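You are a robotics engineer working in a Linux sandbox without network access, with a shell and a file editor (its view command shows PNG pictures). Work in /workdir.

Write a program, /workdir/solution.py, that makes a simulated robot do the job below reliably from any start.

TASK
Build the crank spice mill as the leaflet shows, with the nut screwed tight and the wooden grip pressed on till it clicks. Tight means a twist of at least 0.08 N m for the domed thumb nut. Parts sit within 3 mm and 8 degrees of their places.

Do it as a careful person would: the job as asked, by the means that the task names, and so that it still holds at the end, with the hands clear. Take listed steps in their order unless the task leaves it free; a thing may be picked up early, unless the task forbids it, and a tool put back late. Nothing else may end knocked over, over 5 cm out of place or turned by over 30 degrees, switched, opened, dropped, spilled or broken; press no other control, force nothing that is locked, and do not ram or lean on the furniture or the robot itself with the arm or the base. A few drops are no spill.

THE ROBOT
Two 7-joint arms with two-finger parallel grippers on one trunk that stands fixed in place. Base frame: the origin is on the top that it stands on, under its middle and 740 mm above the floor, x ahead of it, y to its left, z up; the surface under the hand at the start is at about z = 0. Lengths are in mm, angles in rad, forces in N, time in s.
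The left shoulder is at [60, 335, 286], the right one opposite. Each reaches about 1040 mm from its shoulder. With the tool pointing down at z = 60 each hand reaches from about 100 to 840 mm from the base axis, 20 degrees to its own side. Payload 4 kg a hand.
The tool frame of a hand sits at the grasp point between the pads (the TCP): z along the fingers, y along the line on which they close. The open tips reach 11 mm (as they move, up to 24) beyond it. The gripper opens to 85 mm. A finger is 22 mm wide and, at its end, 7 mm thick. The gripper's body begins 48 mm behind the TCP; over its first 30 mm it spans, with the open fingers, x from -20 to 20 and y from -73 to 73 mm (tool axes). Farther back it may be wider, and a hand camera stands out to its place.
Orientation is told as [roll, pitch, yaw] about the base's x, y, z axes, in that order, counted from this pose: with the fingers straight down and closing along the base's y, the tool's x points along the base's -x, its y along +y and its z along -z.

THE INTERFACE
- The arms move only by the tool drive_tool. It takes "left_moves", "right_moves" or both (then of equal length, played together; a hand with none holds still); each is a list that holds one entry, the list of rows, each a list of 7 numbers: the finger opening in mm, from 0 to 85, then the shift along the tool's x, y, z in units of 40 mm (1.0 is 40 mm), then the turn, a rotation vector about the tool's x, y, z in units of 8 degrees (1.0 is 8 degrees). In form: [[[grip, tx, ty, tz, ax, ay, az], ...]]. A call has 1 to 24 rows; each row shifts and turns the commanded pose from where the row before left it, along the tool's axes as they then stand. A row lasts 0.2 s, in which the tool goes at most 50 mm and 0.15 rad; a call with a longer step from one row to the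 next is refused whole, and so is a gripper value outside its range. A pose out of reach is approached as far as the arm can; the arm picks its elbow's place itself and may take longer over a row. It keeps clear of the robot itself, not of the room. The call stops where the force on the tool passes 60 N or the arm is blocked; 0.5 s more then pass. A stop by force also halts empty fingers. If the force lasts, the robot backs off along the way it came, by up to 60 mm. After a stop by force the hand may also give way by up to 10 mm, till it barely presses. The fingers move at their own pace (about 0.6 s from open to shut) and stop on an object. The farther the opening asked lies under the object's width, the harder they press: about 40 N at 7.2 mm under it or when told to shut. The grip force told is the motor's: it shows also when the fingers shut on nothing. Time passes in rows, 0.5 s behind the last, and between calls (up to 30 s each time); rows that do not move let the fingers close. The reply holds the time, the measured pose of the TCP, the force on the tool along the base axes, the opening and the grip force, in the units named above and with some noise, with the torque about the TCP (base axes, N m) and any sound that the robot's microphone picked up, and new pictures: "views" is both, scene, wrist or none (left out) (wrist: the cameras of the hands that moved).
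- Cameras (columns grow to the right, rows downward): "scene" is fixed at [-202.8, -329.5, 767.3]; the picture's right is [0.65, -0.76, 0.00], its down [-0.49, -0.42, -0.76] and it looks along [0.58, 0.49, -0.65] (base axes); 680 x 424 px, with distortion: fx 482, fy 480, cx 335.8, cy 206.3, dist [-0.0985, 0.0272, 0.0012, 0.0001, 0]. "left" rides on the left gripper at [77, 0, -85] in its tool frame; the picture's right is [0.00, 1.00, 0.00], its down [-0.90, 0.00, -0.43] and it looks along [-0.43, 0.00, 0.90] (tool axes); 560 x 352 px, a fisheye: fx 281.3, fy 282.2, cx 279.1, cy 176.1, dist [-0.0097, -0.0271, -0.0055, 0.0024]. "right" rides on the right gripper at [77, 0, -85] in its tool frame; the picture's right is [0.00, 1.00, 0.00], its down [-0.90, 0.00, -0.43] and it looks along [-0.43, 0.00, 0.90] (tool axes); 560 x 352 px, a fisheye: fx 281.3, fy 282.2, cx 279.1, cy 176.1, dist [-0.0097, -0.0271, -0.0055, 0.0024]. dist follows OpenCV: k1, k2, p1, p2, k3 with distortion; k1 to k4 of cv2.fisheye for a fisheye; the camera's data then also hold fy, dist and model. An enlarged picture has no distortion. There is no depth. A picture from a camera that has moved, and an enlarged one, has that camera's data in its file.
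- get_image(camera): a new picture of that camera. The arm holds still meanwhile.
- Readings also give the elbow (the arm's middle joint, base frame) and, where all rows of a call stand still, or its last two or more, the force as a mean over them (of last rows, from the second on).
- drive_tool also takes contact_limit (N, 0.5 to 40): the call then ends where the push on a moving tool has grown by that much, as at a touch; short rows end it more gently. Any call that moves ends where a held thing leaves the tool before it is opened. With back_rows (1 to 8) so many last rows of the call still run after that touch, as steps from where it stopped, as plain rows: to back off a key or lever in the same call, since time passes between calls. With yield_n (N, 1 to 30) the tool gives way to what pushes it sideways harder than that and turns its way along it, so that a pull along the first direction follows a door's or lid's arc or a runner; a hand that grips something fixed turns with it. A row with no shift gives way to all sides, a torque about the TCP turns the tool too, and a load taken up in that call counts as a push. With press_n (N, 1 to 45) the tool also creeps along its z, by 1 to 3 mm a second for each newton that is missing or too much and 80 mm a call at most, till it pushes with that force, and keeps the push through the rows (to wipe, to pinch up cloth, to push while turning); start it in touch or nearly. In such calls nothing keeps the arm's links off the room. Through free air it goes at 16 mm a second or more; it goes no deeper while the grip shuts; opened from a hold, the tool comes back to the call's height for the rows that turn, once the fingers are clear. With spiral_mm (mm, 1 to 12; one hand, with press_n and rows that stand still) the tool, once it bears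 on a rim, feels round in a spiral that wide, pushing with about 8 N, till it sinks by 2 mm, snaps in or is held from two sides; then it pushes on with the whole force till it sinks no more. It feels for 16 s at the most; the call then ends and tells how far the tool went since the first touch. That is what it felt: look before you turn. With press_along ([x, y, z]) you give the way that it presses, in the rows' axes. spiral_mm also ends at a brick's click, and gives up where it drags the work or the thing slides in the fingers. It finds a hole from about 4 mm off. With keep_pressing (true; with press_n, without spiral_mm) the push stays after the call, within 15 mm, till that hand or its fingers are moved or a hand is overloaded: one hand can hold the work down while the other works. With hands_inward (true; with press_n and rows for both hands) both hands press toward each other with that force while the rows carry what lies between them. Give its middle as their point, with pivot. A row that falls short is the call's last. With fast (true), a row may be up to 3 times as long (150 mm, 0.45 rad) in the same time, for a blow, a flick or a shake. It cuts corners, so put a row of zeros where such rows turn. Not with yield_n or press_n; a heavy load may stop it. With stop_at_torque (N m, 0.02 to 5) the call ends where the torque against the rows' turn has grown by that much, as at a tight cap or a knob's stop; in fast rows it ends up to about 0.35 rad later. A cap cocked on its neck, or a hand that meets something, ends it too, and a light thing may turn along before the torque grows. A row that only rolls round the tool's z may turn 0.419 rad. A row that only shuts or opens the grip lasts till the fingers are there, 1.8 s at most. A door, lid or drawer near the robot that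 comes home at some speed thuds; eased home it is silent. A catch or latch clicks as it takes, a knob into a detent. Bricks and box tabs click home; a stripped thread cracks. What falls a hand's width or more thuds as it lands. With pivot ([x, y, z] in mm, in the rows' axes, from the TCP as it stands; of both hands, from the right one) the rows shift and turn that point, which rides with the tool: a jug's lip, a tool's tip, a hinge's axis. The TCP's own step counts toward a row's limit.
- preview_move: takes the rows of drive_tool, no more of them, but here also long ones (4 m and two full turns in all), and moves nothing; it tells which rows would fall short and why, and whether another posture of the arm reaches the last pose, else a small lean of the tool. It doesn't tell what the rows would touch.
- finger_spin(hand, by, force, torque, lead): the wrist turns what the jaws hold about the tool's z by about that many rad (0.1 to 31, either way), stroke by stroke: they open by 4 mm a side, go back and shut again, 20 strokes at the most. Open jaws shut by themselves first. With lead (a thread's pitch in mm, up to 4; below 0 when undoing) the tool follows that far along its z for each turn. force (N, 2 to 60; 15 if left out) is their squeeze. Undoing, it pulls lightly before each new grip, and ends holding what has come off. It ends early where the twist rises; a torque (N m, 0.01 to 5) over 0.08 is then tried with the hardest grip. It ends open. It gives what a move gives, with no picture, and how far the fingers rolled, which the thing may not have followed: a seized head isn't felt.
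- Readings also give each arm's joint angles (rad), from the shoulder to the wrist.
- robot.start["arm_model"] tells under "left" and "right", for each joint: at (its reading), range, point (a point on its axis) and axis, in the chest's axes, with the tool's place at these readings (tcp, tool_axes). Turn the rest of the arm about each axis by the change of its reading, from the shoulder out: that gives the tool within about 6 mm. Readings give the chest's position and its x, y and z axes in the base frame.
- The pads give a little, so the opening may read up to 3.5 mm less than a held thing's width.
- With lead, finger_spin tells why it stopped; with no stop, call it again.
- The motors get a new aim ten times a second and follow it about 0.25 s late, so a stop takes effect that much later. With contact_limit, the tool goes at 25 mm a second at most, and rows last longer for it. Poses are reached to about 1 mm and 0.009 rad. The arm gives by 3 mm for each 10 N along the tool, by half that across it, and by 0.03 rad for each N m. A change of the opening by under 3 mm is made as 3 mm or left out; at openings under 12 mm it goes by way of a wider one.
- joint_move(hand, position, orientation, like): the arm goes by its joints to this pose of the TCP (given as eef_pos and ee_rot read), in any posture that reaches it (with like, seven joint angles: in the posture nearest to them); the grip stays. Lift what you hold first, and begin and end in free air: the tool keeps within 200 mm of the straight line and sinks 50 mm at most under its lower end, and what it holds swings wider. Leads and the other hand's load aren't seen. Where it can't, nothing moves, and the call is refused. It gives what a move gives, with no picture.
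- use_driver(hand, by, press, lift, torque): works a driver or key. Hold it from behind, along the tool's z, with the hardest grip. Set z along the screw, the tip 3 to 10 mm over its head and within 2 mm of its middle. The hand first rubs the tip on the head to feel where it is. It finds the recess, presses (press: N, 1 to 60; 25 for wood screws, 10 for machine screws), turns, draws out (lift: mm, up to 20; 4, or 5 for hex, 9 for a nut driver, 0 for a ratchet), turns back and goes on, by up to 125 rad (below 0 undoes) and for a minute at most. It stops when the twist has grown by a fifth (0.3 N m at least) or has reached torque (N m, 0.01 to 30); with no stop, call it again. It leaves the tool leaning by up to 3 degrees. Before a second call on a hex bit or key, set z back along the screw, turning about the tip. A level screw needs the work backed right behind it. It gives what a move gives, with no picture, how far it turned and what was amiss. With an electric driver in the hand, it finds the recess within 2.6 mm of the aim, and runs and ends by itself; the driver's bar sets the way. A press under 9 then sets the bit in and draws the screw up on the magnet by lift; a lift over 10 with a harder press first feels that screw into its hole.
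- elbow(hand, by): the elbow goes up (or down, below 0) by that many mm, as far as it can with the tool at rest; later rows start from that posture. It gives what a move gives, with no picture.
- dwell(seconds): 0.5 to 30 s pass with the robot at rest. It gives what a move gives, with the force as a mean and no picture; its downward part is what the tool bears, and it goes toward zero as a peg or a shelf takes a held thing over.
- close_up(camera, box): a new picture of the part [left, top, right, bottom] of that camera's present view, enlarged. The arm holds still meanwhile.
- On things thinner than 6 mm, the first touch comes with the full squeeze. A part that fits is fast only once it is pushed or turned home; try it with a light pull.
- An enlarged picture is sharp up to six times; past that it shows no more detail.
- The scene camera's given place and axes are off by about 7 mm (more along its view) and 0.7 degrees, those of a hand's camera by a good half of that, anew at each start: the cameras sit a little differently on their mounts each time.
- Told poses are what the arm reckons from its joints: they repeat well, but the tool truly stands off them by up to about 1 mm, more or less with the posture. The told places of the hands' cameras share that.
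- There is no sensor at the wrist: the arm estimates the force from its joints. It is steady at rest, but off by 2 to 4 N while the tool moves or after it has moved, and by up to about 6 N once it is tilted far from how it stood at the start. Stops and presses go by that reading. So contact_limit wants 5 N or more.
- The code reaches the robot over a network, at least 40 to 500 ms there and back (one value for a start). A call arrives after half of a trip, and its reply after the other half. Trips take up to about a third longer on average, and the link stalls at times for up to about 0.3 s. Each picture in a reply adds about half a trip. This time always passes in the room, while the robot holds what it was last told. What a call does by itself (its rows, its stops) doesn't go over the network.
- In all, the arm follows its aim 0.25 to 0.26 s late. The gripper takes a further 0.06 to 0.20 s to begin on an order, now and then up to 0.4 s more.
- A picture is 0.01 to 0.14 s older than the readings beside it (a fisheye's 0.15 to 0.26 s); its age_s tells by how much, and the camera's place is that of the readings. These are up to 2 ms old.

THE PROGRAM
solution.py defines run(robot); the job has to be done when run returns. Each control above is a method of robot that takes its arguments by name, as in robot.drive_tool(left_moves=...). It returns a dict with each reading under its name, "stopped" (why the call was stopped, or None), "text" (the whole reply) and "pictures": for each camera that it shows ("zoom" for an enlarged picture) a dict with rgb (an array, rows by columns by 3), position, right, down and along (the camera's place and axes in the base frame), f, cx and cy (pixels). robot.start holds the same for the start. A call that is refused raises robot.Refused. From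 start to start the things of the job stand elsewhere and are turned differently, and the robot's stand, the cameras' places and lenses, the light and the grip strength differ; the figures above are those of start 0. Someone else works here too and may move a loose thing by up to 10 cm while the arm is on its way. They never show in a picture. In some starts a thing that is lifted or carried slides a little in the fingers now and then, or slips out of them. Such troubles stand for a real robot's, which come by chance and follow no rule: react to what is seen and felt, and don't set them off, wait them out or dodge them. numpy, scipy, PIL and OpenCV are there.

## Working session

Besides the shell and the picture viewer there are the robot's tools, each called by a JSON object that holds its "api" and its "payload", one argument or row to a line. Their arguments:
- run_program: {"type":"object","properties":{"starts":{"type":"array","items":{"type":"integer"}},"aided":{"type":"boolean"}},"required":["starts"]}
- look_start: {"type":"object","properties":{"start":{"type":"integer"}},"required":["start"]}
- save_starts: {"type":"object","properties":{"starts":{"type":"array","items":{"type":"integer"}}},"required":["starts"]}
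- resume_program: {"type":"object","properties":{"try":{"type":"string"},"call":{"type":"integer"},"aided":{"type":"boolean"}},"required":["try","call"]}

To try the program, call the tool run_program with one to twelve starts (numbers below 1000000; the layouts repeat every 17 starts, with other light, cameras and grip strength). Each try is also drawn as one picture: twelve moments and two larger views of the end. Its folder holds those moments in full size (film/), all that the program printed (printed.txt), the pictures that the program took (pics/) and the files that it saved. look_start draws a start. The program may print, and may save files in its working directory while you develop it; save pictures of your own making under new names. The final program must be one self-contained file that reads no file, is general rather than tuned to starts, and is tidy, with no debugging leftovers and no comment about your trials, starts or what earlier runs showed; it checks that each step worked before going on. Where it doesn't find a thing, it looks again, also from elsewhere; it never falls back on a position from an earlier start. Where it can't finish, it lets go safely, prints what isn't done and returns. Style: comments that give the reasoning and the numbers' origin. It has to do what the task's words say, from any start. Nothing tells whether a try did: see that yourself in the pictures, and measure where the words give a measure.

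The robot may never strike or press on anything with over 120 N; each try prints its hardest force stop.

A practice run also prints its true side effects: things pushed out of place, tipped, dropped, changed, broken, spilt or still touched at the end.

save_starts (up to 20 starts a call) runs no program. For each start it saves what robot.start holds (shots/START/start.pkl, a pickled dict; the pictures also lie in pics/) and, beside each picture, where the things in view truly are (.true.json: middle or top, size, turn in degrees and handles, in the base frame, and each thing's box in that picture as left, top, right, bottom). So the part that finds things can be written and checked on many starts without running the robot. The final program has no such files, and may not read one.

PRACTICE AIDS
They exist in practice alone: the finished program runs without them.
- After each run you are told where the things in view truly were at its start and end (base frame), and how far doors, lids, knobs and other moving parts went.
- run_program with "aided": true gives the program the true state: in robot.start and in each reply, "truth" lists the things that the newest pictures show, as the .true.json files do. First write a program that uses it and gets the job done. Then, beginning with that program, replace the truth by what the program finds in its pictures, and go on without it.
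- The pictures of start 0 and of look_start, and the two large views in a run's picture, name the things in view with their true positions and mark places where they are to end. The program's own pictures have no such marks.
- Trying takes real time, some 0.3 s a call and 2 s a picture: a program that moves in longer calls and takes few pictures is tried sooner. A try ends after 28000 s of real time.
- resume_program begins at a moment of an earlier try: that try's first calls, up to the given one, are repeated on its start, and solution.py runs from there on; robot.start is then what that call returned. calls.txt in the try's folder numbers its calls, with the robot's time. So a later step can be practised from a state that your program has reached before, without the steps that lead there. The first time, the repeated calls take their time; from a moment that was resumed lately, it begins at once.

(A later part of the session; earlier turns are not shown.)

```bash
cd /workdir; ls; ls dev; cat dev/mk.sh; grep -n "SHIFTS\|DROPS" solution.py | head
```

```text
dev
dev_027
dev_028b
dev_029
dev_030
dev_031
dev_037
dev_040
dev_043
log.txt
pics
runs
shots
solution.py
start0
M.pkl
ba.py
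base0.py
dbg.py
kin.py
layouts.py
lg.sh
mc.py
mk.sh
models0.py
mont.py
off.py
old
ov.py
p1_frames.py
p2_view.py
p3_shape.py
p4_fit.py
p5_chart.py
p6_arm.py
p7_parts.py
p8_bench.py
p9a_mover.py
p9b_finder.py
p9c_handler.py
p9d_builder.py
pr.sh
sheet.py
unused.py
# sh dev/mk.sh [run step]: debug build, optionally resuming a run at a step;  sh dev/mk.sh final
cd /workdir
if [ "$1" = final ]; then cat dev/p[0-9]*_*.py > solution.py; else cat dev/p[0-9]*_*.py dev/dbg.py > solution.py; fi
if [ -n "$2" ]; then python3 - "$1" "$2" <<'PY'
import sys,glob,base64,pickle
d=sorted(glob.glob(f'/workdir/runs/{sys.argv[1]}*'))[-1]; b=open(f'{d}/state{sys.argv[2]}.pkl','rb').read()
s=open('solution.py').read().replace('#RESUME#','RESUME = %r'%base64.b64encode(b)); open('solution.py','w').write(s)
print(d.split('/')[-1],'call',pickle.loads(b)['call'])
PY
fi
python3 -m pyflakes solution.py 2>/dev/null | grep -v redefinition; python3 -c "exec(open('solution.py').read())"
2696:SHIFTS = {}
2697:SHIFTS = {'end': 5, 'fail': 2}
2700:    if k == SHIFTS.get('end'): raise KeyboardInterrupt
2701:    if k in SHIFTS and not _S.get('skip'):
2702:        d = SHIFTS[k]; a = _S['rng'].uniform(0, 6.28)
2706:    if SHIFTS.pop('miss', 0):
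2711:def drawer_way(side): return [shifted(f, 4.5 * UP * bool(SHIFTS.get('high'))) for f in _way(side)]
2712:hook(Builder, 'sight_drawer', before=lambda s: SHIFTS.pop('high', 0))
2716:    return [x for x in g if x.width < 5] if name == 'drawer' and SHIFTS.get('wall') else g
2717:hook(Handler, 'grasp', lambda r, s, name, *a: name == 'drawer' and SHIFTS.pop('wall', 0))
```

{"api": "resume_program", "payload": {
  "try": "044_start135",
  "call": 223,
  "aided": true
}}

```text
start 135: the program ran to its end; ended at 578 s after 57 calls; force stops 0; side effects: none; picture: runs/051_start135/film.png
truly, at the start (base frame, mm): mill body middle [314.0, -89.0, 43.0], turned 131.0 degrees; grounds drawer middle [242.0, 101.0, 24.0], turned -88.0 degrees; ring burr middle [199.0, 201.0, 19.0], turned 59.0 degrees; burr spindle middle [421.0, 107.0, 78.0], turned -88.0 degrees; brass hopper middle [348.0, 205.0, 29.0], turned -88.0 degrees; hopper cover middle [206.0, -343.0, 17.0], turned -84.0 degrees; spacer collar middle [308.0, -306.0, 10.0], turned -84.0 degrees; setting ring middle [314.0, -361.0, 9.0], turned -84.0 degrees; crank arm middle [379.0, -384.0, 25.0], turned 124.0 degrees; domed thumb nut middle [320.0, -418.0, 14.0], turned -84.0 degrees; crank grip middle [169.0, -429.0, 21.0], turned -69.0 degrees; leaflet middle [595.0, -131.0, 133.0], turned -90.0 degrees; burr tray middle [320.0, 154.0, 8.0], turned -88.0 degrees; crank tray middle [289.0, -364.0, 7.0], turned -84.0 degrees
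truly, at the end (base frame, mm): mill body middle [404.0, -91.0, 43.0], turned -90.0 degrees; grounds drawer middle [384.0, -91.0, 32.0], turned -90.0 degrees; ring burr middle [404.0, -91.0, 83.0], turned 135.0 degrees; burr spindle middle [404.0, -91.0, 125.0], turned -45.0 degrees; brass hopper middle [348.0, 205.0, 29.0], turned -88.0 degrees; hopper cover middle [206.0, -343.0, 17.0], turned -84.0 degrees; spacer collar middle [308.0, -306.0, 10.0], turned -84.0 degrees; setting ring middle [314.0, -361.0, 9.0], turned -84.0 degrees; crank arm middle [379.0, -384.0, 25.0], turned 124.0 degrees; domed thumb nut middle [320.0, -418.0, 14.0], turned -84.0 degrees; crank grip middle [169.0, -429.0, 21.0], turned -69.0 degrees; leaflet middle [595.0, -131.0, 133.0], turned -90.0 degrees; crank tray middle [289.0, -364.0, 7.0], turned -84.0 degrees; burr tray middle [320.0, 154.0, 8.0], turned -88.0 degrees
trouble: failed on purpose
trouble: failed on purpose
gave up seeking
```

```bash
cd /workdir; cat dev/lg.sh; sh dev/lg.sh 051 '.' 200 | head -80
```

```text
# sh dev/lg.sh run [grep pattern] : the log of a run
d=$(ls -d /workdir/runs/${1}* | tail -1); echo $d; grep -E "${2:-.}" $d/log.txt | grep -v "done: " | sed -E 's/  +/ /g; s/\[ /[/g' | cut -c1-${3:-210}
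/workdir/runs/051_start135
[225 v0 488s] STEP 4 real 361s
[233 v3 500s] inspect left spindle True [0.67] [420.9 107. 5. ][0. 0. -0.6] TRUE d[0.1 -0. -0.3] yaw -88 tilt 0
[233 v3 500s] grasp spindle left cost 0.0 [420.9 107. 155.6][-180. 0. -90.6] open 20.9 strain 0.0
[245 v5 513s] held spindle w 6.1 [0.63] [421.5 106.8 5. ][-0.2 -0.2 -0.5] J [-0.5 0.4 0. 1.8 -0. 0.9 -1. ] TRUE d[-0.2 -0.1 -0.3] yaw -90 tilt 0
[248 v6 518s] check spindle 0.62 TRUE d[0.6 0.3 -0.7] yaw -45 tilt 0
[248 v6 518s] trouble: failed on purpose
[248 v6 518s] at _fail < put_on < stack < attempt [('left', '[386.8 -73.2 260. ][179.9 0.4 -45.4]', 6.1), ('right', '[297. -559.7 244.7][-179.8 -0.1 -44.1]', 84.7)]
[248 v6 518s] load spindle [386.5 -73.2 109.4][0. -0.1 44.6] TRUE d[0.6 0.3 -0.7] yaw -45 tilt 0
[252 v7 523s] check spindle 0.62 TRUE d[0.6 0. -0.3] yaw -44 tilt 0
[252 v7 523s] trouble: failed on purpose
[252 v7 523s] at _fail < put_on < stack < attempt [('left', '[386.8 -72.9 259.6][179.9 0.4 -44.9]', 6.1), ('right', '[296.9 -560.2 245.1][-179.8 -0.1 -44.1]', 84.7)]
[252 v7 523s] load spindle [386.5 -72.9 109. ][0. -0.1 45.1] TRUE d[0.6 0. -0.3] yaw -44 tilt 0
[254 v7 533s] berth left [296.6 331. 245.4][-179.8 0. 44.2] [-0.5 -0.1 -0.4 2.2 -0.1 1.1 0.8]
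[257 v8 538s] berth left [296.8 330.8 245.4][-179.9 0. 44.1] [-0.5 -0.1 -0.4 2.2 -0.1 1.1 0.8]
[259 v9 541s] inspect right body True [0.77 0.56] [403.5 -91. -0. ][0. 0. -89.8] TRUE d[0.5 0. 0. ] yaw -90 tilt 0
[264 v10 554s] check spindle 0.61 TRUE d[0.7 0.2 -0.7] yaw -45 tilt 0
[265 v11 554s] entry [0.55] [404.6 -91.4 -0. ][0. 0. -89.9] TRUE d[-0.6 0.4 0. ] yaw -90 tilt 0
[272 v11 566s] lower False [404.4 -91.4 63.8][-0. -0.1 45. ] F [-0.1 0. 0.1]
[278 v11 574s] lower False [404.9 -91.6 51.5][-0.1 0. 45. ] F [-1.1 0.8 4.7]
[278 v11 574s] release spindle [404.9 -91.6 51.5][-0.1 0. 45. ] J [-0.9 0.6 -0.1 1.3 0.1 1.2 0.1]
```

View /workdir/runs/051_start135/film.png

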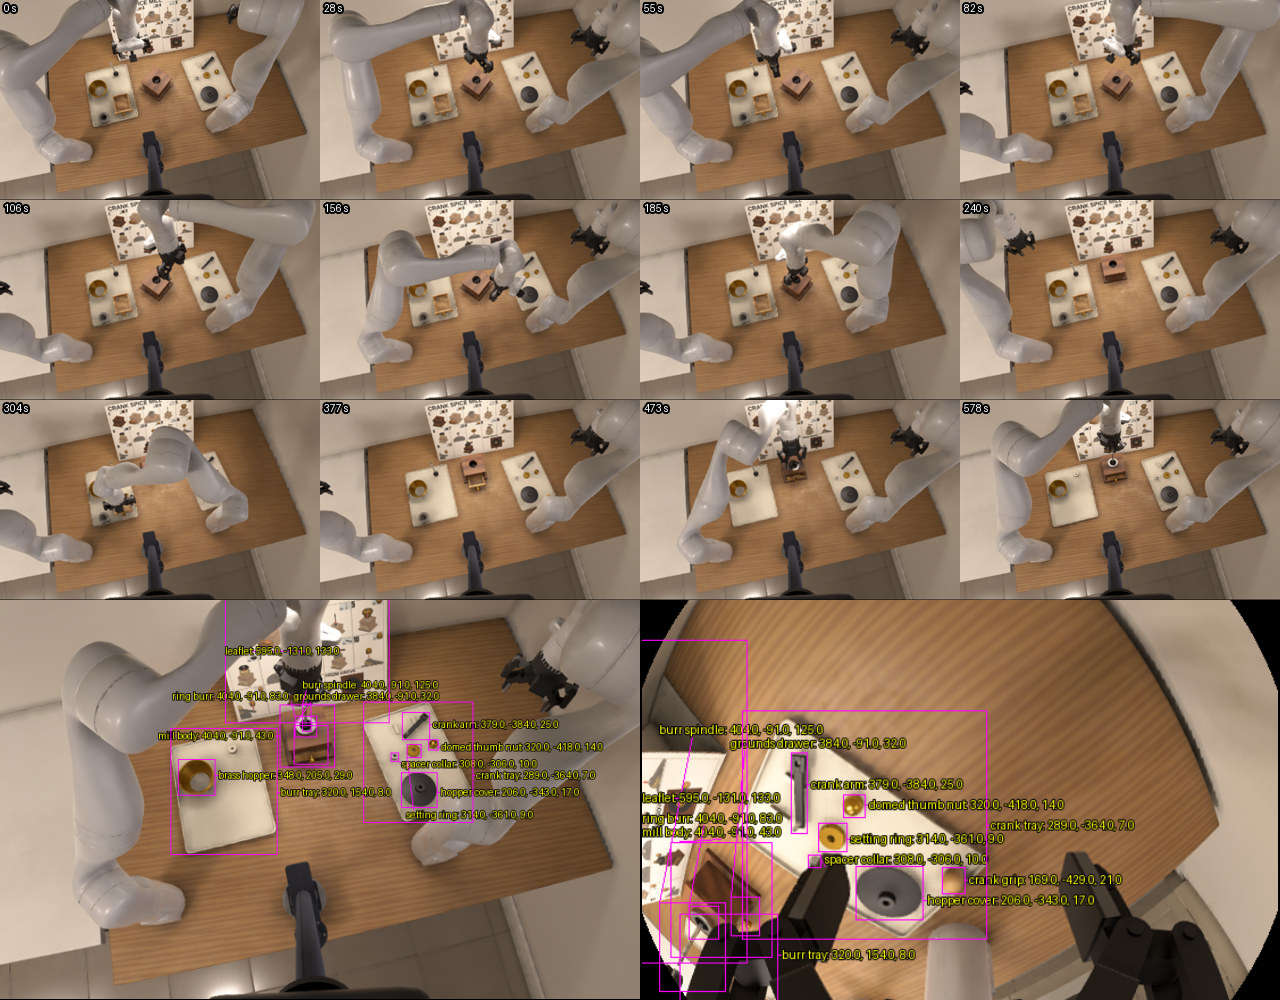

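```bash
cd /workdir; cp -r dev dev_051; sh dev/mk.sh; grep -n "^SHIFTS\|^DROPS\|^RESUME" solution.py | cut -c1-80; cat dev/dbg.py
```

```text
2609:RESUME = None
2696:SHIFTS = {}
2730:DROPS = 0

# ---- development hooks (not part of the final file)
import pickle, traceback, time as _time, base64
np.set_printoptions(suppress=True, precision=2, linewidth=200)
RESUME = None
#RESUME#
_S = dict(calls=0, views=[], fits={}, tag='', b=None, t0=_time.time())
_NAMES = {id(s): n for n, s in SHAPES.items()} | {id(TIP): 'TIP', id(CRANK_END): 'CRANK_END'}
def desc(F): return f"{np.round(F[:3,3],1)}{np.round(np.degrees(Rotation.from_matrix(F[:3,:3]).as_euler('xyz')),1)}"
_print = print; _LOG = open('log.txt', 'w')
def log(*a): _print(f"[{_S['calls']} v{len(_S['views'])} {_S['b'].rig.reading['time']:.0f}s]", *a, file=_LOG, flush=True)
def print(*a):
    log(*a)
    if a[0].startswith(('trouble', 'looking for')): _rec(_S['b'])
    if not a[0].startswith('done'): _print(a[0][:110])
def hook(cls, name, after=None, before=None):
    old = getattr(cls, name)
    def new(self, *a, **k):
        tag = _S['tag']; _S['tag'] = name
        if before: before(self, *a, **k)
        try: r = old(self, *a, **k)
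        finally: _S['tag'] = tag
        if after: after(r, self, *a, **k)
        return r
    setattr(cls, name, new)
_call = Rig.call
def call(self, control, **k):
    r = _call(self, control, **k)
    if 'heard' in r['text']: log('HEARD', [l for l in r['text'].splitlines() if 'heard' in l])
    if 'leant' in r['text']: log('LEANT', [l for l in r['text'].splitlines() if 'leant' in l], [desc(a.pose) for a in self.arms])
    if r['stopped'] and 'changed by as much' not in r['stopped']: log('STOP', control, r['stopped'][:200])
    if control == 'finger_spin': a = getattr(self, k['hand']); log('spin', r['fingers rolled'], r.get('strokes'), desc(a.pose), a.width, J(a))
    return r
Rig.call = call
_vinit = View.__init__
def vinit(self, picture, arm=None):
    _vinit(self, picture, arm); self.call = _S['calls']; self.tag = _S['tag']
View.__init__ = vinit
def _keep(v):
    v.no = len(_S['views'])
    _S['views'].append(dict(tag=v.tag, call=v.call, png=cv2.imencode('.png', v.rgb, [cv2.IMWRITE_PNG_COMPRESSION, 1])[1].tobytes(), focal=v.focal, centre=v.centre, lens=v.lens, dist=v.dist, told=v.told,
                            side=v.arm.side if v.arm else None, tool=v.tool, opening=v.opening, mount=v.arm.mount.copy() if v.arm else None, places=dict(_S['b'].places)))
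    return v
for _n in ('snap', 'zoom'):
    def _mk(old): return lambda self, *a: (lambda v: v if hasattr(v, 'no') else _keep(v))(old(self, *a))
    setattr(Arm, _n, _mk(getattr(Arm, _n)))
_fit = fit
def fit(shape, frame, views, free, doubt=2.0, others=(), *a, **k):
    f = _fit(shape, frame, views, free, doubt, others, *a, **k); _S['last'] = f
    for v in views:
        if hasattr(v, 'no') and v.lens is None and f.share >= _S['fits'].get(v.no, dict(share=-1))['share']:
            _S['fits'][v.no] = dict(share=f.share, shares=f.shares, name=_NAMES.get(id(shape)), start=frame, frame=f.frame, others=[(_NAMES.get(id(s)), p) for s, p in others])
    return f
def best(): f = _S['fits'].get(len(_S['views']) - 1); return f"{np.round(f['shares'],2)} {desc(f['frame'])}" if f else ''
_LONG = {'body': 'mill body', 'drawer': 'grounds drawer', 'spindle': 'burr spindle', 'hopper': 'brass hopper', 'cover': 'hopper cover', 'collar': 'spacer collar', 'crank': 'crank arm', 'nut': 'domed thumb nut', 'grip': 'crank grip'}
def T(name, F=None):
    t = _S.get('truth', {}).get(_LONG.get(name, name))
    if not t: return ''
    F = _S['b'].places.get(name) if F is None else F
    return f" TRUE d{np.round(np.array(t['centre']) - carry(F, SHAPES[name].middle), 1)} yaw {t['yaw']:.0f} tilt {t['tilt']}" if F is not None else f" TRUE {t['centre']}"
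def J(a): return np.round(a.read('joint angles') * a.mirror, 1)
hook(Finder, 'survey', lambda r, s: [log('  ', n, desc(F)) for n, F in s.places.items()] + [log('mount', a.side, desc(inverse(NOMINAL_MOUNT) @ a.mount)) for a in s.rig.arms])
hook(Finder, 'inspect', lambda r, s, name, frame, *a: log('inspect', _S['views'][-1]['side'], name, r, best(), T(name, _S['fits'].get(len(_S['views']) - 1, dict(frame=frame))['frame'])))
hook(Finder, 'overlook'); hook(Finder, 'seek', before=lambda s, n, near=None: log('seek', n))
hook(Finder, 'shows_mouth', lambda r, s, f: log('mouth', r, desc(f)))
hook(Builder, 'choose_site', lambda r, s: log('site', desc(r[0]), r[1]))
hook(Handler, 'grasp', lambda r, s, name, arm, g, o: log('held', name, 'w', arm.width, best(), 'J', J(arm), T(name, arm.load.frame)), lambda s, name, arm, g, o: log('grasp', name, arm.side, 'cost', round(g.cost, 2), desc(s.places[name] @ g.tool), 'open', o, 'strain', round(arm.strain(s.places[name] @ g.tool), 2)))
def _pre(s): _S['hold'] = s.hold
hook(Load, 'check', lambda r, s: log('check', s.name, np.round(_S['fits'][len(_S['views']) - 1]['share'], 2), 'SLID ' + desc(inverse(s.taken) @ s.hold) if s.hold is not s.taken else '', T(s.name, s.frame)), _pre)
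hook(Handler, 'lower', lambda r, s, arm, *a, **k: log('lower', r, desc(arm.load.frame), 'F', arm.read('force')))
hook(Handler, 'release', before=lambda s, arm: log('release', arm.load.name, desc(arm.load.frame), 'J', J(arm)))
hook(Builder, 'sight_entry', lambda r, s, *a: log('entry', best(), T('crank' if a[0].load.name == 'grip' else 'spindle' if 'spindle' in s.built and a[0].load.name != 'hopper' else 'body')))
hook(Builder, 'sight_body'); hook(Builder, 'sight_crank', lambda r, s, *a, **k: log('crank', best(), T('crank'), T('nut'), T('grip')))
hook(Builder, 'sight_drawer', lambda r, s: log('drawer', r, best(), T('drawer')))
hook(Arm, 'jaws', lambda r, s, o: o == 0 and _S['tag'] == 'press_grip_on' and log('pliers', s.width, s.read('force'), desc(s.pose)))
hook(Builder, 'press_grip_on')
def _rec(s):
    log('   at', ' < '.join(f'{f.name}' for f in traceback.extract_tb(__import__('sys').exc_info()[2])[::-1] if f.name != 'new'), [(a.side, desc(a.pose), a.width) for a in s.rig.arms])
    for a in s.rig.arms:
        if a.load: log('   load', a.load.name, desc(a.load.frame), T(a.load.name, a.load.frame))
hook(Arm, 'swing', lambda r, s, g: log('swung', s.side, J(s)))
def _arr(s, goal, stopped):
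    d, a = gap(s.pose, goal)
    if stopped or d > 13 or a > .06: log('SHORT', s.side, J(s), 'model', np.round(s.posture(s.pose)[0], 1), 'goal', desc(goal), np.round(s.posture(goal)[0], 1), ' | '.join(l for l in s.rig.reading['text'].splitlines() if not l.startswith(('left_', 'right_', 'chest')))[:500])
hook(Arm, 'arrived', before=_arr)
def _snap(s, step):
    k = _S['step'] = _S.get('step', -1) + 1
    log('STEP', k, f"real {_time.time() - _S['t0']:.0f}s")
    if not any(a.load for a in s.rig.arms):
        pickle.dump(dict(step=k, call=_S['calls'], places=s.places, built=s.built, site=getattr(s, 'site', None), middle=s.middle, arms={a.side: dict(mount=a.mount, aim=a.aim, opening=a.opening, park=s.parks.get(a)) for a in s.rig.arms}), open(f'state{k}.pkl', 'wb'))
hook(Builder, 'attempt', before=_snap)
SHIFTS = {}
#SHIFTS#
def _shift(s, step):
    k = _S.get('step', -1) + 1
    if k == SHIFTS.get('end'): raise KeyboardInterrupt
    if k in SHIFTS and not _S.get('skip'):
        d = SHIFTS[k]; a = _S['rng'].uniform(0, 6.28)
        s.note('body', pose(about_z(d / 300 * _S['rng'].choice([-1, 1])) @ s.body[:3, :3], s.body[:3, 3] + d * level(a))); log('SHIFTED', d, desc(s.body))
hook(Builder, 'attempt', before=_shift)
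def _miss(s, arm):
    if SHIFTS.pop('miss', 0):
        s.rig.call('finger_spin', hand=arm.side, by=7., force=15, torque=.15, lead=.8); arm.aim, arm.opening = arm.pose, arm.width
        arm.go(shifted(arm.aim, 30 * UP), rest=1); log('MISS')
hook(Builder, 'tighten', before=_miss)
_way = drawer_way
def drawer_way(side): return [shifted(f, 4.5 * UP * bool(SHIFTS.get('high'))) for f in _way(side)]
hook(Builder, 'sight_drawer', before=lambda s: SHIFTS.pop('high', 0))
_grasps = grasps
def grasps(name, toppled=False):
    g = _grasps(name, toppled)
    return [x for x in g if x.width < 5] if name == 'drawer' and SHIFTS.get('wall') else g
hook(Handler, 'grasp', lambda r, s, name, *a: name == 'drawer' and SHIFTS.pop('wall', 0))
_dip = Builder.dip_in
def dip_in(s, arm, entry):
    e = SHIFTS.get('ring', (0, 0, 0)); h = level(heading(arm.aim[:3, 0])); hold = arm.load.hold
    if e == 'any': a = _S['rng'].uniform(0, 6.28); e = (2 * np.cos(a), np.sin(a), _S['rng'].uniform(-1, 1))
    arm.load.hold = inverse(arm.pose) @ shifted(arm.load.frame, -(e[0] * h + e[1] * np.cross(UP, h) + e[2] * UP))
    try: _dip(s, arm, entry)
    finally: log('dipped', np.round(e, 1), desc(arm.load.frame), 'F', arm.read('force'), 'body', desc(s.body)); arm.load.hold = hold
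Builder.dip_in = dip_in
def _fail(s, *a):
    if SHIFTS.get('fail', 0) > 0: SHIFTS['fail'] -= 1; raise Trouble('failed on purpose')
hook(Builder, 'sight_entry', before=_fail)
hook(Mover, 'park', lambda r, s, arm: arm.load and log('berth', arm.side, desc(arm.pose), J(arm)))
DROPS = 0
#DROPS#
_go = Arm.go
def go(self, *goals, **k):
    load = self.load
    if load and load.name in _S['drops'] and any(f.name in ('put_on', 'enter_drawer') for f in traceback.extract_stack()[-5:]) and traceback.extract_stack()[-2].name == 'cross':
        rows = self.rows_to(list(goals), 35., .13); rng = _S['rng']
        if len(rows) > 4:
            _S['drops'].remove(load.name); n = int(rng.integers(2, min(len(rows), 24) + 1)); rows = rows[:n]
            for row, _ in rows[-2:]: row[0] = min(85., load.width + 14)
            self.rig.call('drive_tool', **{self.side + '_moves': [[r for r, _ in rows]]}); self.aim = rows[-1][1]; self.jaws(0)
            log('DROPPED', load.name, desc(load.frame), T(load.name, load.frame))
            raise Trouble('dropped on purpose')
    return _go(self, *goals, **k)
Arm.go = go
_round = Finder.seek_round
def seek_round(self, name, spot):
    _S['rounds'] = _S.get('rounds', 0) + 1
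    if DROPS and _S['rounds'] > 5: raise KeyboardInterrupt
    log('round', name, spot, T(name)); r = _round(self, name, spot)
    if r: _S['rounds'] = 0
    return r
Finder.seek_round = seek_round
_init = Builder.__init__
def init(self, robot):
    if RESUME:
        robot.start['arm_model'] = {s: dict(point=[[60, 335 * k, 0]], axis=[[0, 0, -k]]) for s, k in (('left', 1), ('right', -1))}
        robot.start['pictures'] = {s: robot.get_image(camera=s)['pictures'][s] for s in ('left', 'right')}
    _init(self, robot); _S['b'] = self
    _S['rng'] = np.random.default_rng(int(robot.start['pictures']['left']['rgb'].sum()))
    _S['drops'] = list(DROPS) if isinstance(DROPS, list) else list(_S['rng'].permutation(['drawer', *SEATS])[:DROPS])
    if DROPS: log('drops', _S['drops'])
    if RESUME:
        st = pickle.loads(base64.b64decode(RESUME)); _S['calls'] = st['call'] + 2; _S['skip'] = st['step']
        self.places.update(st['places']); self.built.extend(st['built']); self.site = st['site']; self.middle = st['middle']
        for a in self.rig.arms:
            d = st['arms'][a.side]; a.mount, a.aim, a.opening = d['mount'], d['aim'], d['opening']; self.parks[a] = d['park']
        old = self.attempt
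        def attempt(step):
            if _S['skip'] > 0: _S['skip'] -= 1; _S['step'] = _S.get('step', -1) + 1; return True
            return old(step)
        self.attempt = attempt
Builder.__init__ = init
class Proxy:
    def __init__(s, r): s.r = r; s.start = r.start; s.Refused = r.Refused
    def __getattr__(s, n):
        def f(**k):
            _S['calls'] += 1; r = getattr(s.r, n)(**k)
            if r.get('truth'): _S['truth'] = {t['name']: t for t in (r['truth']['things'] if isinstance(r['truth'], dict) else r['truth'])}
            return r
        return f
_run = run
def run(robot):
    try: _run(Proxy(robot))
    except KeyboardInterrupt: _print('gave up seeking')
    except Exception: traceback.print_exc(file=__import__('sys').stdout)
    finally: pickle.dump(_S['views'], open('D.pkl', 'wb')); pickle.dump(_S['fits'], open('F.pkl', 'wb'))
```

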